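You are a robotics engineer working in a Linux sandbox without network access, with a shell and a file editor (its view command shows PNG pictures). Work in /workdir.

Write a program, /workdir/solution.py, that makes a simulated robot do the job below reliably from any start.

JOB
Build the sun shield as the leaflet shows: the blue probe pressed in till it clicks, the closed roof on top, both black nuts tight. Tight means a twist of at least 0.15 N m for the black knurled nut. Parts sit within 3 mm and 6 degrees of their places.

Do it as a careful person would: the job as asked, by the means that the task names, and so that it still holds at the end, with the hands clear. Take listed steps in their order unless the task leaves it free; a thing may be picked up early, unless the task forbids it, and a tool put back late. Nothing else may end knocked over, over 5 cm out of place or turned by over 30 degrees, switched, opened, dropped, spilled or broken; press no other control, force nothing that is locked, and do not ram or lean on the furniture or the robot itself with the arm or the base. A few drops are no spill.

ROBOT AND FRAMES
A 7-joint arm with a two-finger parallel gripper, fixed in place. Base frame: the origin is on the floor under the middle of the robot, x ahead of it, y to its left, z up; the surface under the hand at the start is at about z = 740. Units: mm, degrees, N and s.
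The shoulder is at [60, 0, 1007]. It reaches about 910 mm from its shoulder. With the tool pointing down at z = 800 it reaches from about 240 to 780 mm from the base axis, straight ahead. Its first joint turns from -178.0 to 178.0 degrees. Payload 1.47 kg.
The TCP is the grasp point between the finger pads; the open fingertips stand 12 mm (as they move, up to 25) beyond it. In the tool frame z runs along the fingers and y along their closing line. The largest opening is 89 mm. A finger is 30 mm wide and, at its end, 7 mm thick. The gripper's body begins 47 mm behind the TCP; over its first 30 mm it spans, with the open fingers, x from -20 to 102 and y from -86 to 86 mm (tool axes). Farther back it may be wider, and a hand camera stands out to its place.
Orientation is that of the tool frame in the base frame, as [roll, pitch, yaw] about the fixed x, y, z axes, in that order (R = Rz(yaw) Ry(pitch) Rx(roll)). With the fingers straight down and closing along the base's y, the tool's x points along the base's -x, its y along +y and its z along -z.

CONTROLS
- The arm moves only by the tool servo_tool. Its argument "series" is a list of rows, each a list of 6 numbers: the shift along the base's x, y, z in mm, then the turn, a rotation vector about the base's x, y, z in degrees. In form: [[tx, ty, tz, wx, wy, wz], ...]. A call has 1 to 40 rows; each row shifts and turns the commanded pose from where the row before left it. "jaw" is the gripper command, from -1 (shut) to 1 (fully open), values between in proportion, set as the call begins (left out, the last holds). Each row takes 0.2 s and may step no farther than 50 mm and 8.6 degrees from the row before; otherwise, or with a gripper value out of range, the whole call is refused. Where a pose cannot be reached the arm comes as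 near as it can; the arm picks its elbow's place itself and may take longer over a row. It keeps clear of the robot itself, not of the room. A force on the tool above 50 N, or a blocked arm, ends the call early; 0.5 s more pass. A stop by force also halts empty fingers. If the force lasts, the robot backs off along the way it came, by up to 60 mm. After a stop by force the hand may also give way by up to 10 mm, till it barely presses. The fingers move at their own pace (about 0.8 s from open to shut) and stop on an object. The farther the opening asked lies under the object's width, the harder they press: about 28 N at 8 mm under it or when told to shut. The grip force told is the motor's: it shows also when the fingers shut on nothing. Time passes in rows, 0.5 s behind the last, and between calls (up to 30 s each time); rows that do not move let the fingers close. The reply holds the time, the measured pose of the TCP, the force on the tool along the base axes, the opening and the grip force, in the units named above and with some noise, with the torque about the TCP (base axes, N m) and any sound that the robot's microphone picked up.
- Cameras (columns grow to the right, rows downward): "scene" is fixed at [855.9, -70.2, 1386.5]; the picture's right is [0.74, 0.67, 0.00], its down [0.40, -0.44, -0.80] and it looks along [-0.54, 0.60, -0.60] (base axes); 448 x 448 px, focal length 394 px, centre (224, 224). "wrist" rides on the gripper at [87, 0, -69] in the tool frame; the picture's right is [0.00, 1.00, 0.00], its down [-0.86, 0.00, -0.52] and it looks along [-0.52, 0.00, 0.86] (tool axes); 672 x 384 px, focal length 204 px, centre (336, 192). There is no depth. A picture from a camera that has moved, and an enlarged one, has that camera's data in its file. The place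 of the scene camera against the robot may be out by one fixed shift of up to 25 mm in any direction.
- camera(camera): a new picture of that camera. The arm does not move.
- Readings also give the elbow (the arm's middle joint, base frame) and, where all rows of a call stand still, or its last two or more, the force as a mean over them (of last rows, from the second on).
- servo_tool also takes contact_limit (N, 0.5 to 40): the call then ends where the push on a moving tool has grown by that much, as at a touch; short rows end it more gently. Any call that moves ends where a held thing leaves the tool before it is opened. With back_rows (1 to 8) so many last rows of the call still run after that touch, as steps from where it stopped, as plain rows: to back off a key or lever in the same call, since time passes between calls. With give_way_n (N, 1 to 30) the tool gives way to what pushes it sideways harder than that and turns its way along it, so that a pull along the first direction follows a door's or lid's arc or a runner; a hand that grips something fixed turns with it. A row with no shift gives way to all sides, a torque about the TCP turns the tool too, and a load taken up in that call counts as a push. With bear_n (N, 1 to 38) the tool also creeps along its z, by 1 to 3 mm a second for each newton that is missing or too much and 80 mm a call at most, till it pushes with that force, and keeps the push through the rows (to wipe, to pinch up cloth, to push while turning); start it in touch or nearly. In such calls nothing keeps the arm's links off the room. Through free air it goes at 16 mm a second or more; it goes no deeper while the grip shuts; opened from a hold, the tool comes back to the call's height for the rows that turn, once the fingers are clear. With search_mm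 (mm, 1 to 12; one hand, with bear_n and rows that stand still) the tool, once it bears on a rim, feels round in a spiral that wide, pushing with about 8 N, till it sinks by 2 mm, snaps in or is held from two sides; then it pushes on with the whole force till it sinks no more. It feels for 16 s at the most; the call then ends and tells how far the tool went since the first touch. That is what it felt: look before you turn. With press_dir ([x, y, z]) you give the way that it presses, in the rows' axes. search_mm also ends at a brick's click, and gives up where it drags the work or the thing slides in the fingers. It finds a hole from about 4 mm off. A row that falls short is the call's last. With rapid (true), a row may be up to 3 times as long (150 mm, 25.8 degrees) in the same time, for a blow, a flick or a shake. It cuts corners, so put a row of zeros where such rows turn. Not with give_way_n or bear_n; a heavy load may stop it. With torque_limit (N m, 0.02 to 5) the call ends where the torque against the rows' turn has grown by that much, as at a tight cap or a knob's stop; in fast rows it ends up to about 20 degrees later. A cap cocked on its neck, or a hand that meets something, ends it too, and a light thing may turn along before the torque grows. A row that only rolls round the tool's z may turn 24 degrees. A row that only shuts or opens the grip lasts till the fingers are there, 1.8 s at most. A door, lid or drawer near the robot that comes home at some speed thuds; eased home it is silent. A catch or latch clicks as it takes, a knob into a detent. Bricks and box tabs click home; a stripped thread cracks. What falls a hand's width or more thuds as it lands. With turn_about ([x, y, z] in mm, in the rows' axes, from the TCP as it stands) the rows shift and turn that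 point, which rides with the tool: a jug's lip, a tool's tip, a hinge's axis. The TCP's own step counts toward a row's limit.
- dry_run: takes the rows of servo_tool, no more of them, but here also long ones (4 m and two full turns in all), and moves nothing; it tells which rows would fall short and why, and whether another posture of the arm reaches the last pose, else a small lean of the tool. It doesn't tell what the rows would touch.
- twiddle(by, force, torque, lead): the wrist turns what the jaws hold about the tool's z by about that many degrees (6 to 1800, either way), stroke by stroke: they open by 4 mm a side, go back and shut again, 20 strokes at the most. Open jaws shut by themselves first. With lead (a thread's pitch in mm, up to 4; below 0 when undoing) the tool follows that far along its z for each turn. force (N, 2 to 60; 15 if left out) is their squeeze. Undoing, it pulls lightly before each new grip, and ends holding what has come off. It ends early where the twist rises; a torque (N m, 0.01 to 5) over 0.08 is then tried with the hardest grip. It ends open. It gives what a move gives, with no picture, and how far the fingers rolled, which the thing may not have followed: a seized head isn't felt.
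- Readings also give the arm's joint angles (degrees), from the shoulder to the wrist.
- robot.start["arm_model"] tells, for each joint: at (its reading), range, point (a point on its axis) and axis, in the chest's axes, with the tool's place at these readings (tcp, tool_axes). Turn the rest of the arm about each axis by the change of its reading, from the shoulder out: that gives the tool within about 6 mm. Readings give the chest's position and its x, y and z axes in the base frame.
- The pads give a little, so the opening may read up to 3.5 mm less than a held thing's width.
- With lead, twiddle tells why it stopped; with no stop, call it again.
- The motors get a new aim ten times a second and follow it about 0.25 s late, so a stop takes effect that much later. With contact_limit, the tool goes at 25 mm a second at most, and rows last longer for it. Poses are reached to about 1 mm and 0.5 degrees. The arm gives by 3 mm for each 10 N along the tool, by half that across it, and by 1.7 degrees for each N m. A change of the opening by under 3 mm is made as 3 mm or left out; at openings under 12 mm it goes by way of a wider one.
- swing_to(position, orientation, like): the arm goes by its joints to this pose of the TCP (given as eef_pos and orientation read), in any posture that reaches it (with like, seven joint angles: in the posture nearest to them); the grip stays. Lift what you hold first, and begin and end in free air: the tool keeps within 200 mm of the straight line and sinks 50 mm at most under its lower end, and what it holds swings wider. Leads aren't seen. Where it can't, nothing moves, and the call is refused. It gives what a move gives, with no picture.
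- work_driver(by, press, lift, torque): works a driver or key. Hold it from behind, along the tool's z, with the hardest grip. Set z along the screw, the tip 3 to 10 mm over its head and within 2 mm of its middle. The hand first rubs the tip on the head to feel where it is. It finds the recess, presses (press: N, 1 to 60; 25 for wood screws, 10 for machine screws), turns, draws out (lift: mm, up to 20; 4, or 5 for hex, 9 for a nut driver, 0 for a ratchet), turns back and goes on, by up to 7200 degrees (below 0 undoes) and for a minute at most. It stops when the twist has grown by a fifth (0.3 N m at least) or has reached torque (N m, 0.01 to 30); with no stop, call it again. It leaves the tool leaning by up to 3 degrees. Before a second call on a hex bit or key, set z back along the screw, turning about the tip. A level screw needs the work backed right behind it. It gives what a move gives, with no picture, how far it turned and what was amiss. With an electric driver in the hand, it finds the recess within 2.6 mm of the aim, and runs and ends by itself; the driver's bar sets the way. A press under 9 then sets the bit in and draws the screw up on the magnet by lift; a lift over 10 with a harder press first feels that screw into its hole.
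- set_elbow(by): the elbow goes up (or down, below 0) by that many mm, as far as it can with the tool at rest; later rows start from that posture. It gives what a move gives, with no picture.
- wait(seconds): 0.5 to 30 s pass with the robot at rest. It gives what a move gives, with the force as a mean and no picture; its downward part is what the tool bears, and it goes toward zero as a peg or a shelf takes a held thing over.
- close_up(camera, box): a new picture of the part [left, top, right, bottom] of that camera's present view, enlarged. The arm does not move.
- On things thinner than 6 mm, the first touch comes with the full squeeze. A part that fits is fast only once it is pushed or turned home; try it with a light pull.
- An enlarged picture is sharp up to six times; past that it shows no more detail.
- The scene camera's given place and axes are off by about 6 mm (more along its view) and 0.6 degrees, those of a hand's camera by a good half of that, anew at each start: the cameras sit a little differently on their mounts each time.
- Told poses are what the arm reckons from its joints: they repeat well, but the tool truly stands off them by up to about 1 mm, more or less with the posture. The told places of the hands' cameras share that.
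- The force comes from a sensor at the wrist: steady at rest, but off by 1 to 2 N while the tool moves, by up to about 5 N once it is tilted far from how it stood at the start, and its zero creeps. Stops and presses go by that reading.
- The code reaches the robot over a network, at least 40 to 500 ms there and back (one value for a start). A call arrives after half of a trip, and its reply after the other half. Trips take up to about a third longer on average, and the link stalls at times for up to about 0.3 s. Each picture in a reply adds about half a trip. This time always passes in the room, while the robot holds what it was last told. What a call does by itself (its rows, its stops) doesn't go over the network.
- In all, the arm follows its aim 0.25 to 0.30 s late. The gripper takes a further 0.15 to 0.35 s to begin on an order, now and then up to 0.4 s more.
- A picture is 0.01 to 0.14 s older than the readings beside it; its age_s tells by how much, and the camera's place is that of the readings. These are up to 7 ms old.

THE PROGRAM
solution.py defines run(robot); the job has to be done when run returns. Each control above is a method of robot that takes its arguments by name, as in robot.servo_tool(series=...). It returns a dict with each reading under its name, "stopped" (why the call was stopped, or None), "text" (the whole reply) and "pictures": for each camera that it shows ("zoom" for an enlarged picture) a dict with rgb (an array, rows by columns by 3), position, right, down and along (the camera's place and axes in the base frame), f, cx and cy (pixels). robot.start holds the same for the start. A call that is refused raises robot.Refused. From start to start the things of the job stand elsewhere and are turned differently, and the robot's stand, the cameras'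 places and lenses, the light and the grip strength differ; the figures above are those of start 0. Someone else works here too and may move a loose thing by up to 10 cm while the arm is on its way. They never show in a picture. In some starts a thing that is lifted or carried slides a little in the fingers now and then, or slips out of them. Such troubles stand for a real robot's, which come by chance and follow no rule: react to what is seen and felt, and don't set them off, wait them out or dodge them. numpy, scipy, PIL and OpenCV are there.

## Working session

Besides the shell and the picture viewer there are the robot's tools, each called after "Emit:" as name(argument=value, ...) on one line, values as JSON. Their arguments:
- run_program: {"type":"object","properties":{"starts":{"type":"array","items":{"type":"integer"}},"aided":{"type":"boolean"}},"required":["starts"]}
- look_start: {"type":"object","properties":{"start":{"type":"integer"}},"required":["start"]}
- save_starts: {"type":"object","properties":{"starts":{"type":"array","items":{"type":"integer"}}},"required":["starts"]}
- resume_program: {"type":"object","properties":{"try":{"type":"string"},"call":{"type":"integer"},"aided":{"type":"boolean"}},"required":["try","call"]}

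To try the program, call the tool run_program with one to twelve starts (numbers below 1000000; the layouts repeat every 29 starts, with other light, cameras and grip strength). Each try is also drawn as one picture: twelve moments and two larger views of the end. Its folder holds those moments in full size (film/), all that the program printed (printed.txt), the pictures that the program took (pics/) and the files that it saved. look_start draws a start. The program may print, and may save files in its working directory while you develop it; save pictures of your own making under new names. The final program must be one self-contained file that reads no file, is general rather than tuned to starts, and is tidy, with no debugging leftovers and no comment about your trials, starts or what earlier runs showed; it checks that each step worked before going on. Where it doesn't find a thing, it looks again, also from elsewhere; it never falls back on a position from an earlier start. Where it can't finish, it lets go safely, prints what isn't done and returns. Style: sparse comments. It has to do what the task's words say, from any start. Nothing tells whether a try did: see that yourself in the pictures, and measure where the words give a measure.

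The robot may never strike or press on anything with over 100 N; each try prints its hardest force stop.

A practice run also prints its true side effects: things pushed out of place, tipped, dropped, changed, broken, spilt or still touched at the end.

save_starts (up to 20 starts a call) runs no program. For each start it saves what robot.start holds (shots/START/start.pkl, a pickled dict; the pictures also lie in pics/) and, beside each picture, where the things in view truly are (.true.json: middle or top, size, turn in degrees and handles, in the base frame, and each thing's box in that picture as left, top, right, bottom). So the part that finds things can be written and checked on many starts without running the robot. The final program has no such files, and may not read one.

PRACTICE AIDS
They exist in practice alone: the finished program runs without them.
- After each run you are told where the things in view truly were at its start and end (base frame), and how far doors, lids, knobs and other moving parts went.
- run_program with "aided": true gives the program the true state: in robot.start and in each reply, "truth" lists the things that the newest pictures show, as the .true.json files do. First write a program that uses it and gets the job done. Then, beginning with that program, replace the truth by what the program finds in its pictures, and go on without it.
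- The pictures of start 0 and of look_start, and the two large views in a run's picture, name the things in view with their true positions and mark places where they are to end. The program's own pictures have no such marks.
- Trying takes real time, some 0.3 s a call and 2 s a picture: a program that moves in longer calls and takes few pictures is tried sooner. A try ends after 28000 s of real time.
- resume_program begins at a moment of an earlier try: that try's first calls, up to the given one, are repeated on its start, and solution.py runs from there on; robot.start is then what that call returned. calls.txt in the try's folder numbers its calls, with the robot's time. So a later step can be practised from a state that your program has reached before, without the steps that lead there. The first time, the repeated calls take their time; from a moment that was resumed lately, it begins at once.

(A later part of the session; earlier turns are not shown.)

Emit:
run_program(starts=[2,8,10], aided=true)

```text
start 2: the program ran to its end; ended at 189 s after 152 calls; force stops 0; side effects: sh probe is still touched; picture: runs/019_start2/film.png
truly, at the start (base frame, mm): white louvre ring middle [140.0, 420.0, 749.0], turned 149.0 degrees; white louvre ring middle [180.0, 601.0, 749.0], turned 70.0 degrees; white louvre ring middle [450.0, 487.0, 749.0], turned 133.0 degrees; white shield roof middle [214.0, 306.0, 749.0], turned 105.0 degrees; blue air probe middle [458.0, 304.0, 747.0], turned 105.0 degrees; black knurled nut middle [224.0, 503.0, 747.0], turned -131.0 degrees; black knurled nut middle [397.0, 223.0, 747.0], turned -155.0 degrees; wooden probe holder middle [327.0, 260.0, 747.0], turned -45.0 degrees; shield stand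 middle [313.0, 423.0, 805.0], turned -45.0 degrees
truly, at the end (base frame, mm): white louvre ring middle [140.0, 420.0, 749.0], turned 149.0 degrees; white louvre ring middle [180.0, 601.0, 749.0], turned 70.0 degrees; white louvre ring middle [450.0, 487.0, 749.0], turned 133.0 degrees; white shield roof middle [214.0, 306.0, 749.0], turned 105.0 degrees; blue air probe middle [312.0, 423.0, 825.0], turned -129.0 degrees; black knurled nut middle [224.0, 503.0, 747.0], turned -131.0 degrees; black knurled nut middle [397.0, 223.0, 747.0], turned -155.0 degrees; shield stand middle [313.0, 423.0, 805.0], turned -45.0 degrees; scrap tray middle [223.0, 753.0, 754.0], turned -45.0 degrees; shield leaflet middle [550.0, 691.0, 873.0], turned -46.0 degrees
32.7 calibrate [-0.02 -1.45 -3.21  0.14  0.52 -0.13  2.39  4.44  0.76  0.01] 0.8856110776640578 4
32.7 stand [312.23 423.15 740.76] -44.991657713745596
37.1 locate probe [458.32 300.92 748.26] [-0.92  1.78  0.  ] 1.0
37.1 grip probe 15 True 0 1.5 104.95141944339844
48.0 locate probe [458.18 301.48 748.26] [-0.13  0.56  0.  ] 0.9772727272727273
50.3 locate probe [457.96 301.43 748.26] [-0.23 -0.05  0.  ] 0.9310344827586207
52.5 locate probe [458.01 301.5  748.26] [0.05 0.07 0.  ] 0.7613636363636364
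60.1 track [-0.2  -0.01  0.  ] -0.006200978253843914 0.9693877551020408
   refused [ 82.49  -8.34   0.   155.64  57.4  -39.34 -30.62] [62.7, -13.8, -0.1, 133.2, -1.2, 56.6, 18.1]
75.3 held [ 0.41  0.16 25.74] [-0.41  0.5   0.69  0.06 -0.39  0.04] 0.8552631578947368 0.8552631578947368 0.7066666666666667
(0, 0) [-0.16 -0.37 59.79] [ 0.42 -0.37 52.59] 8 pivot -0.2 [ 0.96  0.12 25.18] 0
(0, -0.8) [-0.49 -0.78 59.86] [ 0.11 -0.92 52.86] 8 pivot 0.7 [ 1.03  0.11 25.25] 0
(0, 0.8) [-0.32  0.54 59.93] [-0.    1.07 52.45] 8 pivot -2.3 [ 0.78  0.04 25.02] 0
(0.8, 0) [ 1.25 -0.32 60.11] [ 0.77 -0.4  54.01] 7 pivot -0.8 [ 0.71  0.26 24.96] 0
(-0.8, 0) [-0.53  0.26 59.02] [-0.46  0.31 52.15] 8 pivot -2.3 [ 0.53 -0.06 24.79] 0
(0, -1.5) [ 0.44 -1.24 58.95] [ 0.08 -1.01 52.01] 8 pivot 0.7 [ 0.58  0.15 24.84] 0
(0, 1.5) [-0.03  1.63 59.16] [ 0.42  0.8  54.52] 7 pivot -2.6 [ 0.5   0.23 24.77] 0
(1.5, 0) [ 1.75 -0.01 60.05] [ 1.26 -0.08 53.25] 7 pivot -0.6 [ 0.44  0.3  24.71] 0
(-1.5, 0) [-1.58  0.21 58.81] [ 0.18 -0.02 52.95] 8 pivot -0.8 [ 0.46  0.21 24.73] 0
(0, 0) [ 0.23 -0.01 58.76] [ 0.21 -0.31 51.62] 8 pivot -0.1 [ 0.43  0.19 24.7 ] 0

start 8: the program ran to its end; ended at 188 s after 162 calls; force stops 0; side effects: sh probe is still touched; picture: runs/019_start8/film.png
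truly, at the start (base frame, mm): white louvre ring middle [283.0, 480.0, 749.0], turned -78.0 degrees; white louvre ring middle [584.0, 545.0, 749.0], turned 169.0 degrees; white louvre ring middle [331.0, 658.0, 749.0], turned 89.0 degrees; white shield roof middle [541.0, 407.0, 749.0], turned 157.0 degrees; blue air probe middle [644.0, 403.0, 747.0], turned -71.0 degrees; black knurled nut middle [552.0, 633.0, 747.0], turned -87.0 degrees; black knurled nut middle [561.0, 302.0, 747.0], turned 7.0 degrees
truly, at the end (base frame, mm): white louvre ring middle [584.0, 545.0, 749.0], turned 169.0 degrees; white louvre ring middle [331.0, 658.0, 749.0], turned 89.0 degrees; white shield roof middle [541.0, 407.0, 749.0], turned 157.0 degrees; blue air probe middle [455.0, 494.0, 825.0], turned -119.0 degrees; black knurled nut middle [552.0, 633.0, 747.0], turned -87.0 degrees; black knurled nut middle [561.0, 302.0, 747.0], turned 7.0 degrees; shield stand middle [454.0, 494.0, 805.0], turned -45.0 degrees; wooden probe holder middle [468.0, 331.0, 747.0], turned -45.0 degrees; shield leaflet middle [688.0, 747.0, 873.0], turned -41.0 degrees; scrap tray middle [364.0, 824.0, 754.0], turned -45.0 degrees
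28.2 calibrate [ 0.16  1.16 -6.79  0.19  0.18  0.2   2.76  3.53  0.87  0.2 ] 0.8909541511771994 4
28.2 stand [453.35 494.04 740.87] -44.8031533089545
33.0 locate probe [642.38 407.22 748.37] [-0.97  2.18  0.  ] 1.0
33.0 grip probe 15 True 0 8.4 -71.02913614146856
44.0 locate probe [643.1  406.65 748.37] [ 0.72 -0.57  0.  ] 0.7674418604651163
46.2 locate probe [643.16 406.64 748.37] [ 0.06 -0.01  0.  ] 0.5517241379310345
48.0 locate probe [643.4  406.97 748.37] [0.3  0.32 0.  ] 0.4942528735632184
55.5 track [-0.04 -0.01  0.  ] -0.010666204560948245 0.9795918367346939
65.9 held [-0.5   0.33 25.12] [-0.63  0.43 -0.52  0.14  0.49  0.09] 0.8157894736842105 0.8157894736842105 0.8026315789473685
(0, 0) [ 0.27  0.11 59.32] [ 0.44 -0.33 52.36] 8 pivot -2.8 [-0.77  0.17 24.85] 0
(0, -0.8) [ 0.21 -0.79 58.66] [ 0.08 -0.96 52.44] 8 pivot -1.3 [-0.86  0.09 24.77] 0
(0, 0.8) [-0.3   1.25 60.22] [-0.27  0.6  55.45] 9 pivot -0.1 [-0.89  0.04 24.74] 0
(0.8, 0) [ 0.43 -0.2  59.06] [ 0.09 -0.34 52.06] 9 pivot -2.3 [-1.12  0.08 24.54] 0
(-0.8, 0) [-0.47  0.45 59.45] [-0.11 -0.26 53.4 ] 8 pivot -1.6 [-1.17  0.07 24.5 ] 0
(0, -1.5) [-0.45 -1.55 59.04] [-0.01 -1.73 53.02] 8 pivot 1.4 [-1.06  0.06 24.6 ] 0
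(0, 1.5) [-0.31  1.42 59.64] [-0.5   0.69 55.58] 9 pivot -0.1 [-1.08  0.   24.58] 0
(1.5, 0) [ 1.43 -0.47 59.7 ] [ 0.05 -0.42 52.84] 8 pivot -1.8 [-1.3   0.01 24.38] 0
(-1.5, 0) [-1.89  0.   59.34] [-0.8  -0.41 52.8 ] 8 pivot -0.1 [-0.81 -0.11 24.18] 0
(0, 0) [-0.12 -0.42 59.06] [-0.55 -0.49 52.06] 9 pivot -0.8 [-0.73 -0.08 23.97] 0

start 10: the program ran to its end; ended at 200 s after 168 calls; force stops 0; side effects: sh probe is still touched; picture: runs/019_start10/film.png
truly, at the start (base frame, mm): white louvre ring middle [203.0, 457.0, 749.0], turned 141.0 degrees; white louvre ring middle [244.0, 309.0, 749.0], turned 92.0 degrees; white louvre ring middle [340.0, 551.0, 749.0], turned -131.0 degrees; white shield roof middle [449.0, 480.0, 749.0], turned 126.0 degrees; blue air probe middle [447.0, 260.0, 747.0], turned 140.0 degrees; black knurled nut middle [509.0, 318.0, 747.0], turned -101.0 degrees; black knurled nut middle [460.0, 338.0, 747.0], turned 143.0 degrees; shield stand middle [348.0, 387.0, 805.0], turned -45.0 degrees; wooden probe holder middle [362.0, 225.0, 747.0], turned -45.0 degrees; scrap tray middle [258.0, 718.0, 754.0], turned -45.0 degrees
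truly, at the end (base frame, mm): white louvre ring middle [203.0, 457.0, 749.0], turned 141.0 degrees; white louvre ring middle [244.0, 309.0, 749.0], turned 92.0 degrees; white louvre ring middle [340.0, 551.0, 749.0], turned -131.0 degrees; white shield roof middle [449.0, 480.0, 749.0], turned 126.0 degrees; blue air probe middle [349.0, 388.0, 824.0], turned -150.0 degrees; black knurled nut middle [509.0, 318.0, 747.0], turned -101.0 degrees; black knurled nut middle [460.0, 338.0, 747.0], turned 143.0 degrees; shield stand middle [348.0, 388.0, 805.0], turned -45.0 degrees; scrap tray middle [258.0, 718.0, 754.0], turned -45.0 degrees; shield leaflet middle [616.0, 665.0, 873.0], turned -45.0 degrees
27.6 calibrate [-0.32  1.56 -4.82 -0.   -0.28 -0.03 -1.31  0.48  1.01 -0.02] 0.8865110246433203 2
27.6 stand [348.41 387.26 741.01] -45.02282676238093
31.8 locate probe [450.26 257.33 748.51] [-1.16  1.07  0.  ] 1.0
31.8 grip probe 15 False 20 22.4 140.42139457221595
42.4 locate probe [450.2  258.03 748.51] [-0.05  0.7   0.  ] 1.0
44.5 locate probe [450.15 258.24 748.51] [-0.05  0.21  0.  ] 1.0
46.5 locate probe [450.1  258.18 748.51] [-0.06 -0.07  0.  ] 1.0
61.7 put down [506.41 381.26 767.44] [ 0.09  0.44 11.26]
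70.3 locate probe [510.1  380.66 748.51] [-1.31  0.4   0.  ] 1.0
70.3 grip probe 15 True 0 2.4 147.12150216506706
79.7 locate probe [509.24 381.7  748.51] [-0.86  1.04  0.  ] 0.9767441860465116
81.8 locate probe [509.31 381.62 748.51] [ 0.07 -0.08  0.  ] 0.9090909090909091
83.8 locate probe [510.12 381.2  748.51] [ 0.81 -0.41  0.  ] 0.7386363636363636
91.2 track [ 0.19 -0.12  0.  ] 0.017657097024368795 0.9642857142857143
100.8 held [ 0.7  -0.06 27.35] [ 0.09 -0.26  1.98 -0.02  2.94 -0.01] 0.8947368421052632 0.8947368421052632 0.7866666666666666
(0, 0) [-0.03  0.49 59.07] [-0.24  0.38 53.49] 8 pivot -2.9 [ 1.22  0.   25.98] 0
(0, -0.8) [-0.22 -0.71 59.44] [-0.16 -0.71 53.44] 8 pivot -0.8 [ 1.13 -0.05 25.89] 0
(0, 0.8) [ 0.45  0.96 58.93] [-0.04  1.1  57.23] 7 pivot -0.9 [ 1.   -0.12 25.79] 0
(0.8, 0) [ 0.71  0.18 59.49] [-0.15 -0.03 53.09] 8 pivot -3.0 [ 0.64 -0.04 25.48] 0
(-0.8, 0) [-0.52  0.07 59.35] [-0.3   0.06 53.01] 8 pivot -2.8 [ 0.34 -0.16 25.21] 0
(0, -1.5) [ 0.61 -0.75 59.82] [-0.45 -0.59 53.48] 7 pivot -0.8 [ 0.24 -0.19 25.13] 0
(0, 1.5) [ 0.21  1.84 59.86] [ 0.29  1.96 57.5 ] 7 pivot -0.2 [ 0.2  -0.21 25.1 ] 0
(1.5, 0) [ 1.71  0.23 59.9 ] [ 0.1  -0.43 53.13] 8 pivot -2.1 [ 0.   -0.01 24.92] 0
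(-1.5, 0) [-1.67  0.16 59.28] [-2.24  0.16 57.19] 7 pivot 0.4 [ 0.03 -0.02 24.94] 0
(0, 0) [ 0.26 -0.04 60.24] [ 0.23 -0.4  54.11] 7 pivot -2.1 [-0.17 -0.02 24.77] 0
```

```bash
cd /workdir && ls -la . src && cat mk.sh && cat exp.py && cat dev.py && cat src/10_head.py src/20_view.py
```

```text
.:
total 200
drwxr-xr-x  7 agent agent  4096 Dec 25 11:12 .
drwxr-xr-x 22 root  root   4096 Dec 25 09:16 ..
-rw-r--r--  1 agent agent  4774 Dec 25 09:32 arm.py
-rw-r--r--  1 agent agent  1939 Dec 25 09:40 dev.py
-rw-r--r--  1 agent agent   764 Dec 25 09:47 devlib.py
-rw-r--r--  1 agent agent   275 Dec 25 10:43 ed.py
-rw-r--r--  1 agent agent   185 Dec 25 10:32 exp.py
-rw-r--r--  1 agent agent  1100 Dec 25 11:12 exp_enter.py
-rw-r--r--  1 agent agent   794 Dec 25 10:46 exp_press.py
-rw-r--r--  1 agent agent  1076 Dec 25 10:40 exp_swing.py
-rw-r--r--  1 agent agent  1055 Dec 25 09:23 g.py
-rw-r--r--  1 agent agent  2794 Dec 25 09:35 ident.py
-rw-r--r--  1 agent agent  1330 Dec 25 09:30 kin.py
-rw-r--r--  1 agent agent  1627 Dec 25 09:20 lib0.py
-rw-r--r--  1 agent agent  2561 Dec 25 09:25 lib1.py
-rw-r--r--  1 agent agent   113 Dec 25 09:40 mk.sh
-rw-r--r--  1 agent agent   652 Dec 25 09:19 mont.py
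-rw-r--r--  1 agent agent  1274 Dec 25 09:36 o.py
-rw-r--r--  1 agent agent   366 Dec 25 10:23 ov.py
drwxr-xr-x  2 agent agent  4096 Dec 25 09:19 pics
drwxr-xr-x 36 agent agent  4096 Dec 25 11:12 runs
drwxr-xr-x 14 agent agent  4096 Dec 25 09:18 shots
-rw-r--r--  1 agent agent   912 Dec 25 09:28 show.py
-rw-r--r--  1 agent agent 58537 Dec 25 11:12 solution.py
drwxr-xr-x  2 agent agent  4096 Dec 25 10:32 src
drwxr-xr-x  3 agent agent  4096 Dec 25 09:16 start0
-rw-r--r--  1 agent agent   641 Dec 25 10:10 t_h.py
-rw-r--r--  1 agent agent  1296 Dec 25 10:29 t_held.py
-rw-r--r--  1 agent agent  3769 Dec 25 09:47 t_ident.py
-rw-r--r--  1 agent agent   982 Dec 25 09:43 t_reach.py
-rw-r--r--  1 agent agent   718 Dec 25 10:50 t_rel.py
-rw-r--r--  1 agent agent  1230 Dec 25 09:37 t_spot.py
-rw-r--r--  1 agent agent   383 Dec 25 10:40 t_sw.py
-rw-r--r--  1 agent agent  2007 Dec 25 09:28 vis.py
-rw-r--r--  1 agent agent   276 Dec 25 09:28 x.pkl

src:
total 80
drwxr-xr-x 2 agent agent 4096 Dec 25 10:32 .
drwxr-xr-x 7 agent agent 4096 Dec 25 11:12 ..
-rw-r--r-- 1 agent agent 2658 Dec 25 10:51 10_head.py
-rw-r--r-- 1 agent agent 8472 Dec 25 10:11 20_view.py
-rw-r--r-- 1 agent agent 7733 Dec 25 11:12 30_fit.py
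-rw-r--r-- 1 agent agent 8413 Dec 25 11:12 40_arm.py
-rw-r--r-- 1 agent agent 3109 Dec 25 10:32 45_grip.py
-rw-r--r-- 1 agent agent 9132 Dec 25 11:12 50_bench.py
-rw-r--r-- 1 agent agent 6214 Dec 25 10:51 60_hand.py
-rw-r--r-- 1 agent agent 9767 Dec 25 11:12 70_job.py
cat src/[1-8]*.py dev.py ${1:-exp.py} > solution.py; python3 -c "compile(open('solution.py').read(),'s','exec')"
def run(robot):
    spy=Spy(robot); job=Assembly(spy); spy.job=job
    try:
        job.build(); print('DONE')
    except GiveUp as e: print('GIVEUP',e)
    finally:
        spy.save()


# ---- development harness ----
import pickle
np.set_printoptions(precision=2,suppress=True,linewidth=200)
SKIP=('t','eef_pos','orientation','ft_force','wrist_torque','grip_width','finger_force','joint angles','elbow','chest position','chest axes',"joints allow a turn about the tool's z of",'mean force')
class Spy:
    def __init__(s,robot):
        s._r=robot; s.start=robot.start; s.Refused=robot.Refused; s.log=[]; s.state=robot.start; s.n=0; s.out=open('trace.txt','w'); s.truth=robot.start.get('truth'); s.job=None
    def __getattr__(s,name):
        def call(**kw):
            import sys
            r=getattr(s._r,name)(**kw); s.n+=1
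            fr=sys._getframe(1); st=[]
            while fr and len(st)<4: st.append(fr.f_code.co_name); fr=fr.f_back
            if r.get('truth') is not None: s.truth=r['truth']
            if 'eef_pos' in r:
                s.state=r; extra=[l for l in r['text'].split('\n') if l.split(':')[0] not in SKIP]
                o={k:(np.round(v,2).tolist() if not isinstance(v,(str,bool)) else v) for k,v in kw.items() if k not in('series','position','orientation','like')}
                print(s.n,r['t'],name[:5],'<'.join(st[:3]),o or '',r['eef_pos'],r['orientation'],'F',r.get('mean force',r['ft_force']),r['wrist_torque'],'w',r['grip_width'],r['finger_force'],np.round(r['joint angles']).astype(int),extra or '',file=s.out,flush=True)
            for k,p in r['pictures'].items():
                m=s.job.eye.mount if s.job else None
                s.log.append(dict(n=s.n,tag='%d %s'%(s.n,st[2] if st[1] in('close','wide') else st[1]),pic=p,state={k:v for k,v in s.state.items() if k!='pictures'},truth=r.get('truth'),mount=m and (m.p,m.R),told=m and (s.job.eye.told_mount.p,s.job.eye.told_mount.R)))
                print(s.n,'   pic',len(s.log)-1,'<'.join(st[:3]),file=s.out,flush=True)
            return r
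        return call
    def save(s): pickle.dump(s.log,open('log.pkl','wb'))
"""Builds the sun shield: probe, three louvre rings, roof and two nuts."""
from collections import namedtuple
from functools import cached_property
from itertools import islice

import cv2
import numpy as np
from scipy.ndimage import gaussian_filter1d, map_coordinates
from scipy.optimize import least_squares
from scipy.spatial.transform import Rotation

X, Y, Z = np.eye(3)

# Part dimensions in mm; heights are above the bench.
BASE_R, BASE_H = 58.0, 14.0
PLATE_H, SOCKET_H, ROD_H = 46.0, 57.0, 130.0
ROD_X = 30.0
SHELL_H = 18.0
NUT_R, NUT_H = 12.6, 14.0
PROBE_R, PLUG_END, CAP_END = 7.5, 20.0, 27.0
PROBE_HOME = SOCKET_H + 10.5
ROOF_TOP = PLATE_H + 4 * SHELL_H
PITCH, TORQUE, PUSH = 0.7, 0.22, 30.0

SAFE_H, HOVER, SPARE = 205.0, 45.0, 9.0
TILTS = (0, 12, -12, 22, 32)
ATTEMPTS = 8
# Shifts along and across the line of the rods, and turns, to try when a part does not go in.
SEARCH = [(0, 0, 0), (0, 0, 0), (0, 1.1, 0), (0, -1.1, 0), (1.1, 0, 0), (-1.1, 0, 0), (0, 0, 1.2), (0, 0, -1.2),
          (1.4, 1.4, 0), (-1.4, -1.4, 0), (1.4, -1.4, 0), (-1.4, 1.4, 0)]


class Retry(Exception):
    """This attempt at a step failed, and the step may be tried again."""


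class GiveUp(Exception):
    """The job cannot be finished."""


def unit(v):
    return v / np.linalg.norm(v, axis=-1, keepdims=True)


def wrap(a):
    return (a + 180) % 360 - 180


def bearing(v):
    return np.degrees(np.arctan2(v[1], v[0]))


def heading(a):
    return np.array([np.cos(np.radians(a)), np.sin(np.radians(a)), 0.0])


def rot(w):
    return Rotation.from_rotvec(w, degrees=True).as_matrix()


def rotvec(R):
    return Rotation.from_matrix(R).as_rotvec(degrees=True)


def attitude(head, tilt=0.0):
    """Fingers down, camera towards `head`; a positive tilt swings the fingers that way too."""
    return Rotation.from_euler('ZYX', [head, -tilt, 180], degrees=True).as_matrix()


def tip_reach(opening):
    """How far the fingertips stand beyond the TCP; they swing on 55 mm links."""
    return np.sqrt(55.0 ** 2 - (opening / 2 - 9.0) ** 2) - 30.05


class Pose:
    def __init__(self, p, R=np.eye(3)):
        self.p, self.R = np.array(p, float), R

    def __call__(self, points):
        return np.asarray(points, float) @ self.R.T + self.p

    def __matmul__(self, other):
        return Pose(self(other.p), self.R @ other.R)

    def inv(self):
        return Pose(-self.p @ self.R, self.R.T)

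    def shifted(self, d):
        return Pose(self.p + d, self.R)

    def nudged(self, x):
        return self @ Pose(x[:3], rot(x[3:]))

    @property
    def yaw(self):
        return bearing(self.R[:, 0])


def flat(p, yaw):
    return Pose(p, rot(yaw * Z))


class View:
    """A picture, its camera's pose, and colour maps that tell the parts from the wood."""

    def __init__(self, picture, cam):
        self.cam, self.f = cam, picture['f']
        self.centre = np.array([picture['cx'], picture['cy']]) - 0.5
        self.rgb = picture['rgb'].astype(np.float32)
        r, g, b = np.moveaxis(self.rgb, 2, 0)
        self.channels = {'light': b, 'dark': -r, 'blue': b - r, 'grey': 2 * (b - g)}

    def pixels(self, points, cam=None):
        cam = cam or self.cam
        d = (points - cam.p) @ cam.R
        return self.centre + self.f * d[..., :2] / np.maximum(d[..., 2:], 1.0)

    def inside(self, q, margin=3):
        h, w = self.rgb.shape[:2]
        return (q[..., 0] > margin) & (q[..., 0] < w - 1 - margin) & (q[..., 1] > margin) & (q[..., 1] < h - 1 - margin)

    def sample(self, image, points):
        q = self.pixels(points).astype(np.float32)
        return cv2.remap(image, q[..., 0], q[..., 1], cv2.INTER_LINEAR)

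    @cached_property
    def classes(self):
        """Maps stacked in the order of WOOD, WHITE, DARK, BLUE (soft masks), REDNESS and SHADE."""
        r, g, b = np.moveaxis(cv2.GaussianBlur(self.rgb, (0, 0), 0.7) + 6, 2, 0)
        yellow, red = np.log(g / b), np.log(r / g)
        bench = (yellow > 0.12) & (red < 0.17) & (g > 70)
        tone, level = (np.median(yellow[bench]), np.median(g[bench])) if bench.mean() > 0.01 else (0.22, 160)

        def ramp(v, lo, hi):
            return np.clip((v - lo) / (hi - lo), 0, 1)

        wood = ramp(yellow, tone - 0.17, tone - 0.09)
        blue = ramp(np.log(b / r), 0.45, 0.7) * ramp(-yellow, 0.2, 0.35)
        white = (1 - wood) * ramp(b / min(level, 215), 0.7, 0.95) * (1 - blue)
        dark = (1 - wood) * ramp(g / level, 0.85, 0.65) * ramp(red, 0.35, 0.2) * (1 - blue)
        return np.dstack([wood, white, dark, blue, red, np.log(g / level)]).astype(np.float32)


WOOD, WHITE, DARK, BLUE, REDNESS, SHADE = range(6)


class TopMap:
    """A view's colour classes, projected on the level plane through `centre`."""

    def __init__(self, view, centre, radius, cell=1.5):
        self.centre, self.cell = np.array(centre, float), cell
        axis = np.arange(-radius, radius + cell / 2, cell)
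        self.points = np.dstack([*np.meshgrid(axis, axis), np.zeros((len(axis),) * 2)]) + self.centre
        self.seen = view.inside(view.pixels(self.points), 0)
        self.maps = view.sample(view.classes, self.points) * self.seen[..., None]

    def mean(self, layer, region, size, yaw=0):
        """Mean of a class over region(x, y), for the region laid at every cell."""
        axis = np.arange(-int(size / self.cell), int(size / self.cell) + 1) * self.cell
        x, y = np.meshgrid(axis, axis)
        c, s, _ = heading(yaw)
        kernel = region(c * x + s * y, c * y - s * x).astype(np.float32)
        return cv2.filter2D(self.maps[..., layer], -1, kernel / kernel.sum(), borderType=cv2.BORDER_CONSTANT)

    def band(self, layer, inner, outer):
        return self.mean(layer, lambda x, y: (np.hypot(x, y) >= inner) & (np.hypot(x, y) <= outer), outer)

    def peaks(self, score, floor, apart):
        score = score.copy()
        while score.max() > floor:
            cell = np.unravel_index(score.argmax(), score.shape)
            yield cell, self.points[cell], score[cell]
            score[np.linalg.norm(self.points - self.points[cell], axis=2) < apart] = -1


def box_distance(x, y, a, b, r):
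    """Signed distance from a rectangle of half sides a, b with corners of radius r."""
    u, v = np.abs(x) - a + r, np.abs(y) - b + r
    return np.hypot(np.maximum(u, 0), np.maximum(v, 0)) + np.minimum(np.maximum(u, v), 0) - r


Part = namedtuple('Part', 'kind pose score')


def spot_stands(view, centre, radius):
    top = TopMap(view, centre + BASE_H * Z, radius, 3.0)
    score = np.minimum(top.band(DARK, 35, 55) + 0.25, top.band(WOOD, 63, 74) + 0.1) - top.band(WOOD, 0, 52)
    for _, p, s in top.peaks(score, 0.75, 100):
        plate = TopMap(view, p + (PLATE_H - BASE_H) * Z, 60)
        middle = (len(plate.points) // 2,) * 2
        fits = {yaw: plate.mean(DARK, lambda x, y: abs(box_distance(x, y, 43, 25, 12) - 6) < 4, 55, yaw)[middle]
                - plate.mean(DARK, lambda x, y: abs(box_distance(x, y, 43, 25, 12) + 6) < 4, 55, yaw)[middle]
                for yaw in range(-90, 90, 5)}
        yield Part('stand', flat(p - BASE_H * Z, max(fits, key=fits.get)), s)


def spot_shells(view, centre, radius):
    top = TopMap(view, centre + 10 * Z, radius, 2.0)

    def body(x, y):
        return (box_distance(x, y, 46, 28, 14) < -2) & (np.hypot(x, y) > 19)

    def border(x, y):
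        return abs(box_distance(x, y, 46, 28, 14) - 6) < 3

    yaws = np.arange(-90, 90, 5)
    scores = np.array([top.mean(WHITE, body, 56, a) - top.mean(WHITE, border, 64, a) for a in yaws])
    closed = top.band(WHITE, 0, 9)
    for cell, p, s in top.peaks(scores.max(0), 0.72, 50):
        yaw = yaws[scores[(slice(None), *cell)].argmax()]
        yield Part('roof' if closed[cell] > 0.6 else 'ring', flat(p - 10 * Z, yaw), s)


def spot_nuts(view, centre, radius):
    top = TopMap(view, centre + 9 * Z, radius, 1.0)
    score = top.band(DARK, 3, 11) - top.band(DARK, 16, 21) - 2 * top.band(BLUE, 0, 21)
    score[top.band(WOOD, 16, 24) < 0.35] = 0
    for _, p, s in top.peaks(score, 0.64, 20):
        yield Part('nut', flat(p - 9 * Z, 0), s)


def spot_probes(view, centre, radius):
    """The probe's frame lies in the middle of its blue body, with z towards the grey cap."""
    top = TopMap(view, centre + PROBE_R * Z, radius, 1.0)
    score = top.band(BLUE, 0, 8) - 2 * top.band(BLUE, 17, 26)
    score[top.band(WOOD, 14, 30) < 0.3] = 0
    for _, p, s in top.peaks(score, 0.45, 30):
        near = TopMap(view, p, 36, 1.0)
        middle = (len(near.points) // 2,) * 2
        fits = {yaw: 1.5 * near.mean(BLUE, lambda x, y: (abs(x) < 10) & (abs(y) < 7), 14, yaw)[middle]
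                - near.mean(WOOD, lambda x, y: (abs(x - 18) < 6) & (abs(y) < 5), 26, yaw)[middle]
                + near.mean(WOOD, lambda x, y: (abs(x + 17) < 5) & (abs(y) < 7), 26, yaw)[middle] / 2
                for yaw in range(-180, 180, 6)}
        yield Part('probe', Pose(p, rot(max(fits, key=fits.get) * Z) @ rot(90 * Y)), s)


class Ground(TopMap):
    """What is bare bench round a place, and what stands on it."""

    def __init__(self, view, centre, radius):
        super().__init__(view, centre + 13 * Z, radius, 2.0)
        wood, redness = self.maps[..., WOOD] > 0.5, self.band(REDNESS, 0, 2)
        tone = np.percentile(redness[wood], 15) if wood.any() else 0
        sure = (wood & (redness < tone + 0.07) & (self.band(SHADE, 0, 4) > -0.3)).astype(np.uint8)
        sure = cv2.morphologyEx(sure, cv2.MORPH_OPEN, np.ones((7, 7)))
        top = np.zeros_like(sure)
        patches = [c for c in cv2.findContours(sure, cv2.RETR_EXTERNAL, cv2.CHAIN_APPROX_SIMPLE)[0]
                   if cv2.contourArea(c) > 0.02 * sure.size]
        if patches:
            cv2.fillConvexPoly(top, cv2.convexHull(np.vstack(patches)), 1)
        bare = top & (wood & (redness < tone + 0.13) & ~self.wooden_blocks())
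        self.clutter = cv2.erode(top, np.ones((5, 5))) & (1 - bare)
        self.room = self.cell * cv2.distanceTransform(np.pad(bare, 1), cv2.DIST_L2, 5)[1:-1, 1:-1]
        self.inland = self.cell * cv2.distanceTransform(1 - bare, cv2.DIST_L2, 5)

    def wooden_blocks(self):
        """The probe holder has the bench's colour, and gives itself away by its dark hole."""
        blocks = np.zeros(self.seen.shape, bool)
        score = (self.band(SHADE, 8, 15) - self.band(SHADE, 0, 3)) * (self.band(WOOD, 0, 17) > 0.9)
        for cell, p, _ in self.peaks(score, 0.3, 30):
            contrast = {yaw: (self.mean(SHADE, lambda x, y: abs(box_distance(x, y, 20, 20, 0) + 2.5) < 2, 36, yaw)
                              - self.mean(SHADE, lambda x, y: abs(box_distance(x, y, 20, 20, 0) - 2.5) < 2, 36, yaw))[cell]
                        for yaw in range(0, 90, 6)}
            local = flat(p, max(contrast, key=contrast.get)).inv()(self.points)
            blocks |= box_distance(local[..., 0], local[..., 1], 21, 21, 0) < 0
        return blocks

    def at(self, image, points):
        """A map's values under some points."""
        cells = np.rint((points[:, :2] - self.points[0, 0, :2]) / self.cell).astype(int)
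        column, row = np.clip(cells, 0, len(image) - 1).T
        return image[row, column]
```

```bash
cd /workdir && cat src/30_fit.py
```

```text
# A shape maps the camera's place, in the part's frame, to the edges that show from there.
# Across an edge, its channel falls in the direction of the normal.
Edge = namedtuple('Edge', 'points tangents normals channel')


def circle(radius, z, count=40, x=0.0):
    a = (np.arange(count) + 0.5) * 2 * np.pi / count
    normals = np.c_[np.cos(a), np.sin(a), 0 * a]
    return radius * normals + [x, 0, z], np.cross(Z, normals), normals


def line(start, end, normal, count):
    start, end = np.array(start, float), np.array(end, float)
    return np.linspace(start, end, count), np.tile(unit(end - start), (count, 1)), np.tile(normal, (count, 1))


def sides(a, b, corner, z):
    """The straight parts of a rounded rectangle."""
    lines = [line([corner - a, s * b, z], [a - corner, s * b, z], s * Y, 24) for s in (1, -1)]
    lines += [line([s * a, corner - b, z], [s * a, b - corner, z], s * X, 14) for s in (1, -1)]
    return [np.vstack(column) for column in zip(*lines)]


def rim(curve, upper, lower, eye, channel):
    """Where a curve is outline; the faces that meet in it slope up by `upper` and `lower` degrees."""
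    points, tangents, out = curve
    a, b = (out * np.cos(np.radians(s)) + Z * np.sin(np.radians(s)) for s in (upper, lower))
    keep = (np.sum((eye - points) * a, 1) > 0) != (np.sum((eye - points) * b, 1) > 0)
    return Edge(points[keep], tangents[keep], (a + b)[keep], channel)


def flanks(radius, low, high, eye, channel, count=14):
    spread = np.degrees(np.arccos(min(1.0, radius / max(np.hypot(eye[0], eye[1]), 1e-6))))
    normals = [heading(bearing(eye) + s * spread) for s in (1, -1)]
    return [Edge(*line(radius * n + low * Z, radius * n + high * Z, n, count), channel) for n in normals]


def bore(radius, z, x=0.0):
    points, tangents, out = circle(radius, z, 28, x)
    return Edge(points, tangents, -out, 'light')


def base_shape(eye):
    return [rim(circle(BASE_R - 0.15, BASE_H, 120), 50, 0, eye, 'dark')]


def covered_base_shape(top):
    """The base's rim, but for what a stack of height `top` hides."""
    def shape(eye):
        edge, = base_shape(eye)
        x, y, _ = (edge.points + (eye - edge.points) * (top - 9 - BASE_H) / (eye[2] - BASE_H)).T
        keep = box_distance(x, y, 46, 28, 14) > 1.5
        return [Edge(edge.points[keep], edge.tangents[keep], edge.normals[keep], edge.channel)]

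    return shape


def plate_shape(eye):
    return base_shape(eye) + [rim(sides(43.1, 25.1, 15, PLATE_H), 90, 0, eye, 'light')]


def stand_shape(eye):
    return plate_shape(eye) + [rim(circle(8.95, SOCKET_H), 90, 0, eye, 'dark'),
                               rim(circle(8.95, PLATE_H), 0, -90, eye, 'dark')]


def finger_shape(opening):
    tip, half = tip_reach(opening), opening / 2
    edges = [line([14, s * (half + 2.5), tip - 0.9], [14, s * (half + 5), tip - 0.9], Z, 12) for s in (1, -1)]
    edges += [line([15, s * (half + 7.3), tip - 8], [15, s * (half + 7.3), tip - 4], s * Y, 12) for s in (1, -1)]
    return lambda eye: [Edge(*e, 'dark') for e in edges]


def roof_shape(eye):
    return [rim(sides(46.05, 28, 16, 9), 50, 0, eye, 'light'), rim(sides(41.4, 23.4, 13, 14), 90, 50, eye, 'light'),
            rim(sides(46.05, 28, 16, 0), 0, -90, eye, 'grey'), bore(2.43, SHELL_H, ROD_X), bore(2.43, SHELL_H, -ROD_X)]


def ring_shape(eye):
    return roof_shape(eye) + [bore(15.7, 14)]


def nut_shape(eye):
    return [rim(circle(NUT_R, NUT_H, 60), 90, 0, eye, 'dark'), rim(circle(NUT_R, 4.2, 60), 0, -90, eye, 'dark'),
            bore(2.27, NUT_H), *flanks(NUT_R, 6, 12, eye, 'dark', 6)]


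def probe_shape(eye):
    edges = flanks(PROBE_R - 0.05, -9, 9, eye, 'blue') + flanks(6.05, 14, 22, eye, 'grey', 10)
    edges += [rim(circle(PROBE_R, -10), 0, -90, eye, 'blue'), rim(circle(3.8, CAP_END), 90, 30, eye, 'grey'),
              rim(circle(6.05, 23.6), 30, 0, eye, 'grey')]
    return edges


def held_probe_shape(eye):
    """Between the dark pads, only the cap and the two ends of the blue body show."""
    points, tangents, out = circle(6.05, 11)
    near = out @ eye > 0.3 * np.hypot(eye[0], eye[1])
    return [*flanks(6.05, 14, 22, eye, 'light', 10), rim(circle(3.8, CAP_END), 90, 30, eye, 'light'),
            rim(circle(6.05, 23.6), 30, 0, eye, 'light'), rim(circle(PROBE_R, -10), 0, -90, eye, 'blue'),
            Edge(points[near], tangents[near], 0 * out[near] + Z, 'blue')]


def trace_edge(view, cam, pose, edge, reach):
    """Finds an edge within `reach` mm; gives model points, found pixels and normals in mm per pixel."""
    points = pose(edge.points)
    at = view.pixels(points, cam)
    along = view.pixels(pose(edge.points + 0.01 * edge.tangents), cam) - at + 1e-9
    along = unit(along)
    across = np.c_[along[:, 1], -along[:, 0]]
    across *= np.sign(np.sum((view.pixels(pose(edge.points + 0.01 * edge.normals), cam) - at) * across, 1))[:, None]
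    scale = view.f / np.maximum((points - cam.p) @ cam.R[:, 2], 20)
    span = max(3, int(reach * np.median(scale)))
    steps = np.arange(-span - 2, span + 2.1, 0.5)
    profile = 0
    for offset in (-1.5, 0, 1.5):
        q = (at + offset * along)[:, None] + steps[:, None] * across[:, None]
        profile = profile + map_coordinates(view.channels[edge.channel], [q[..., 1], q[..., 0]],
                                            order=1, mode='nearest') / 3
    fall = -2 * gaussian_filter1d(profile, 2.0, axis=1, order=1, mode='nearest')
    i = np.argmax((fall * np.exp(-0.5 * (steps / span) ** 2))[:, 4:-4], 1) + 4
    row = np.arange(len(at))
    for _ in range(2):
        i = np.clip(i + (fall[row, i + 1] > fall[row, i]) - (fall[row, i - 1] > fall[row, i]), 2, len(steps) - 3)
    before, peak, after = fall[row, i - 1], fall[row, i], fall[row, i + 1]
    found = at + (steps[i] + 0.25 * (before - after) / np.minimum(before - 2 * peak + after, -1e-6))[:, None] * across
    good = (peak > 2) & (peak >= before) & (peak >= after) & view.inside(found)
    return edge.points[good], found[good], (across / scale[:, None])[good]


def adjust(scene, slack, reaches):
    """Fits the unknowns x of scene(x), a list of (view, camera, pose, shape), to the pictures' edges.

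    `slack` is how far each unknown may be expected to stray. Gives x and the share of edges that match.
    """
    slack = np.array(slack, float)
    x = np.zeros(len(slack))
    for reach in reaches:
        traces, total = [], 0
        for view, cam, pose, shape in scene(x):
            edges = [e for e in shape(pose.inv()(cam.p)) if len(e.points)]
            total += sum(len(e.points) for e in edges)
            traces.append([np.vstack(c) for c in zip(*(trace_edge(view, cam, pose, e, reach) for e in edges))])

        def misses(x):
            return np.concatenate([np.sum((view.pixels(pose(points), cam) - found) * across, 1)
                                   for (view, cam, pose, _), (points, found, across) in zip(scene(x), traces)])

        soft = max(reach / 5, 0.15)

        def cost(x):
            miss = misses(x)
            return np.r_[np.sign(miss) * soft * np.sqrt(np.log1p((miss / soft) ** 2)), 0.5 * x / slack]

        x = least_squares(cost, x, x_scale=slack, max_nfev=15).x
    return x, np.sum(np.abs(misses(x)) < 0.45) / total


def fit(view, shape, pose, slack, reaches=(5, 2.5, 1.2, 0.7)):
    x, match = adjust(lambda x: [(view, view.cam, pose.nudged(x), shape)], slack, reaches)
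    return pose.nudged(x), match


def fit_lying(view, shape, pose):
    """Fits a part that lies on the bench: it can only shift and turn in that plane."""
    def moved(x):
        return Pose(pose.p + [x[0], x[1], 0], rot(x[2] * Z) @ pose.R)

    x, match = adjust(lambda x: [(view, view.cam, moved(x), shape)], [5, 5, 6], (6, 3, 1.5, 0.7))
    return moved(x), match
```

```bash
cd /workdir && cat src/40_arm.py src/45_grip.py
```

```text
class Arm:
    """Checked moves, with a model of the joints to choose postures."""

    def __init__(self, robot):
        self.robot = robot
        model = robot.start['arm_model']
        chest = np.array(robot.start['chest position'])
        self.zero = np.array(model['at'])
        self.low, self.high = (np.array(model['range']) + [6, -6]).T
        self.low[3] = 36  # keeps the elbow from locking straight
        self.points, self.axes = np.array(model['point']) + chest, unit(np.array(model['axis']))
        self.home = Pose(np.array(model['tcp']) + chest, Rotation.from_matrix(np.array(model['tool_axes']).T).as_matrix())
        self.clicks = 0
        self.read(robot.start)
        self.aim, self.idle = self.tool, self.force

    def read(self, reply):
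        self.reply = reply
        self.tool = Pose(reply['eef_pos'], Rotation.from_euler('xyz', reply['orientation'], degrees=True).as_matrix())
        self.force = np.array(reply.get('mean force', reply['ft_force']))
        self.width = reply['grip_width']
        self.clicks += any(line.startswith('heard') and ('snap' in line or 'click' in line)
                            for line in reply['text'].splitlines())
        return reply

    def forward(self, angles):
        chain, joints = Pose(np.zeros(3)), []
        for R, point in zip(rot(self.axes * (angles - self.zero)[:, None]), self.points):
            joints.append(chain(point))
            chain = chain @ Pose(point - R @ point, R)
        return chain @ self.home, np.array(joints)

    def posture(self, goal):
        """Joint angles for a pose with the elbow up, or None if it is out of reach."""
        side = bearing(goal(-200 * Z) - self.points[0])
        lean = np.degrees(np.arcsin(goal.R[:, 2] @ heading(side)))
        roll = wrap(side - bearing(goal.R[:, 1]) - 90)
        seed = [side, 20, 0, 100, 0, np.clip(60 - 2 * lean, -70, 110), np.clip(roll, -155, 155)]

        def error(angles):
            tool = self.forward(angles)[0]
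            return np.r_[tool.p - goal.p, 3 * rotvec(tool.R @ goal.R.T), 0.01 * angles[2]]

        best = least_squares(error, seed, bounds=(self.low, self.high), max_nfev=40)
        return best.x if np.linalg.norm(best.fun[:6]) < 0.5 and abs(best.x[2]) < 45 else None

    def swing(self, goal):
        angles = self.posture(goal)
        if angles is None:
            raise Retry('a pose is out of reach')
        orientation = Rotation.from_matrix(goal.R).as_euler('xyz', degrees=True)
        for _ in range(2):
            try:
                self.read(self.robot.swing_to(position=goal.p.tolist(), orientation=orientation.tolist(),
                                              like=angles.tolist()))
            except self.robot.Refused:
                print('   refused',angles,self.reply['joint angles'])
                self.go(goal, 20)
            else:
                break
        if not self.arrived(goal):
            raise Retry('the arm was stopped on its way')

    def arrived(self, goal):
        stopped = self.reply['stopped']
        self.aim = self.tool if stopped else goal
        return (not stopped and np.linalg.norm(self.tool.p - goal.p) < 6
                and np.linalg.norm(rotvec(self.tool.R @ goal.R.T)) < 3)

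    def rows(self, goal, step):
        shift, turn = goal.p - self.aim.p, rotvec(goal.R @ self.aim.R.T)
        count = int(np.clip(np.ceil(max(np.linalg.norm(shift) / step, np.linalg.norm(turn) / 7)), 1, 40))
        return [(np.r_[shift, turn] / count).tolist()] * count

    def go(self, goal, step=30):
        self.read(self.robot.servo_tool(series=self.rows(goal, step)))
        return self.arrived(goal)

    def move(self, goal, step=30):
        if not self.go(goal, step):
            raise Retry('a move fell short')

    def feel(self, goal, limit, step=5):
        """Moves until something is touched; tells whether the goal was reached freely."""
        start, way = self.aim.p, unit(goal.p - self.aim.p + 1e-9)
        self.read(self.robot.servo_tool(series=self.rows(goal, step), contact_limit=limit))
        if self.arrived(goal):
            return True
        if 'as much as was asked' in self.reply['text']:
            self.aim = Pose(start + way * ((self.tool.p - start) @ way), goal.R)
        return False

    def settle(self, goal):
        """Moves in free air and takes out what the joints' sticking leaves over."""
        self.move(goal, 10)
        for _ in range(3):
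            miss = goal.p - self.tool.p
            if np.linalg.norm(miss[:2]) < 0.5 and abs(miss[2]) < 1:
                break
            self.aim = goal.shifted(-0.6 * miss)
            self.move(goal)

    def lower(self, height, limit):
        """Goes down to `height` or on to something firm, and yields to what pushes from the side."""
        for _ in range(6):
            before = self.tool.p[2]
            if self.feel(Pose(np.r_[self.aim.p[:2], height], self.aim.R), limit, 3):
                return
            self.hold_still()
            side = np.r_[(self.force - self.idle)[:2], 0]
            if np.linalg.norm(side) > 1.2:
                self.move(self.aim.shifted(0.2 * side))
            elif before - self.tool.p[2] < 1:
                return

    def press(self, force, depth):
        """Pushes down by `depth`, or to `force` or a click. A load bends the arm sideways, so it is steered straight."""
        start, unloaded, tip = self.tool, self.aim, [0, 0, tip_reach(self.width)]
        drift, clicks = np.zeros(3), self.clicks
        for _ in range(24):
            load = self.force - self.idle
            if self.clicks > clicks or load[2] > force or start.p[2] - self.tool.p[2] > depth:
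                break
            off = start(tip) - self.tool(tip)
            back = (off - np.clip(off, -0.5, 0.5) + 0.2 * load) * [1, 1, 0]
            drift = (drift + 0.3 * back) * (load[2] > 1.5)
            turn = 0.7 * rotvec(start.R @ self.tool.R.T)
            row = np.r_[0.7 * back + drift - 2 * Z, turn]
            self.read(self.robot.servo_tool(series=[row.tolist()] + [[0.0] * 6] * 3))
            self.aim = Pose(self.aim.p + row[:3], rot(turn) @ self.aim.R)
            if self.reply['stopped']:
                self.aim = self.tool
                return
        if self.force[2] - self.idle[2] > 1.5:
            self.go(Pose(np.r_[unloaded.p[:2], self.tool.p[2]], unloaded.R), 8)

    def tare(self):
        self.hold_still()
        self.idle = self.force

    def hold_still(self, rows=3, **options):
        return self.read(self.robot.servo_tool(series=[[0.0] * 6] * rows, **options))

    def jaws(self, opening):
        self.hold_still(1, jaw=float(np.clip(opening / 44.5 - 1, -1, 1)))


class Eye:
    """The hand camera, with its true place on the tool."""

    def __init__(self, robot, arm):
        self.robot, self.arm = robot, arm
        picture = robot.start['pictures']['wrist']
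        self.told_mount = arm.tool.inv() @ self.told(picture)
        self.mount = self.told_mount
        self.f, self.size = picture['f'], np.array(picture['rgb'].shape[1::-1])

    @staticmethod
    def told(picture):
        axes = np.c_[picture['right'], picture['down'], picture['along']]
        return Pose(picture['position'], Rotation.from_matrix(axes).as_matrix())

    def view(self, picture):
        tool = self.told(picture) @ self.told_mount.inv()
        view = View(picture, tool @ self.mount)
        view.tool = tool
        return view

    def wide(self):
        return self.view(self.robot.camera(camera='wrist')['pictures']['wrist'])

    def close(self, centre, radius):
        """An enlarged picture of the ball round `centre`."""
        d = (self.arm.tool @ self.mount).inv()(centre)
        depth = max(d[2], 30)
        half = self.f * radius * np.hypot(depth, d[1]) / depth ** 2
        box = self.size * np.clip(2 * half / self.size[1], 1 / 6, 1)
        corner = np.clip(self.size / 2 + self.f * d[:2] / depth - box / 2, 0, self.size - box)
        reply = self.robot.close_up(camera='wrist', box=np.r_[corner, corner + box].tolist())
        return self.view(reply['pictures']['zoom'])

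    def facing(self, target, R, distance, slant):
        """The tool pose that sees `target` on a ray `slant` degrees off the tool's z."""
        ray = np.array([-np.sin(np.radians(slant)), 0, np.cos(np.radians(slant))])
        return Pose(target - R @ (self.mount.p + distance * ray), R)


# How to spot and fit each kind of part, its radius, and the half sizes of its footprint in its own frame.
Kind = namedtuple('Kind', 'spot shape radius footprint')
KINDS = {'ring': Kind(spot_shells, ring_shape, 54, [46, 28, np.inf]),
         'roof': Kind(spot_shells, roof_shape, 54, [46, 28, np.inf]),
         'nut': Kind(spot_nuts, nut_shape, 18, [NUT_R, NUT_R, np.inf]),
         'probe': Kind(spot_probes, probe_shape, 30, [np.inf, PROBE_R, CAP_END])}

# A grip that is not `ready` only serves to carry the part to a better place on the bench.
Grip = namedtuple('Grip', 'tool width ready cost')


def hand_points(opening):
    """Points that fill the fingers, linkage, body and camera, in the tool frame."""
    tip, half = tip_reach(opening), opening / 2
    boxes = [((-15, 15), (half, half + 7), (tip - 41, tip)),
             ((-9, 9), (half + 7, half + 14), (tip - 41, tip - 9)),
             ((-15, 15), (half, half + 19), (tip - 60, tip - 41)),
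             ((-15, 15), (0, 56 + 0.35 * opening), (-70, -40)),
             ((-21, 29), (0, 52), (-80, -47)),
             ((-58, 40), (0, 52), (-140, -80)),
             ((40, 108), (0, 22), (-125, -66))]
    grids = [np.meshgrid(*(np.linspace(a, b, int((b - a) / 8) + 2) for a, b in box)) for box in boxes]
    points = np.vstack([np.reshape(grid, (3, -1)).T for grid in grids])
    return np.vstack([points, points * [1, -1, 1]])


def pinch(point, floor, head, tilt, width, inset):
    """The tool pose that closes round `point`, the pads' lowest corner `inset` beside it and at height `floor`."""
    R, lean = attitude(head, tilt), np.sign(tilt)
    corner = np.r_[(point - lean * inset * heading(head))[:2], floor]
    return Pose(corner - R @ [-15 * lean, 0, tip_reach(width)], R)


def grips(kind, pose, bench):
    if kind == 'nut':
        for head in range(0, 360, 15):
            for tilt in TILTS:
                yield Grip(pinch(pose.p, bench + (2 if tilt else 4), head, tilt, 24, 5), 24, True, abs(tilt))
    elif kind == 'probe':
        cap = bearing(pose.R[:, 2])
        yield Grip(pinch(pose.p, bench + 1.5, cap, -28, 15, 13), 15, True, 0)
        for tilt in TILTS:
            for head in (cap, cap + 180):
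                yield Grip(pinch(pose.p, bench + 1.5, head, tilt, 15, 5), 15, False, 20 + abs(tilt))
                yield Grip(pinch(pose(3.5 * Z), bench + 1.5, head + 90, tilt, 47, 4), 47, False, 35 + abs(tilt))
    else:
        for head in (pose.yaw, pose.yaw + 180):
            # Off centre, so that the gripper's body fits between the rods.
            yield Grip(pinch(pose.p - 4.5 * heading(head), bench + 2, head, 0, 56, 0), 56, True, 0)
            for tilt in TILTS:
                for shift in (0, -18, 18):
                    tool = pinch(pose.p + shift * heading(head), bench + 1.5, head, tilt, 56, 4)
                    yield Grip(tool, 56, False, 20 + abs(tilt) + abs(shift) / 2)
                for turn in (0, 45, 90, 135):
                    for x in (ROD_X, -ROD_X):
                        yield Grip(pinch(pose(x * X), bench + 14.7, head + turn, tilt, 12, 2.5), 12, False, 60 + abs(tilt))
```

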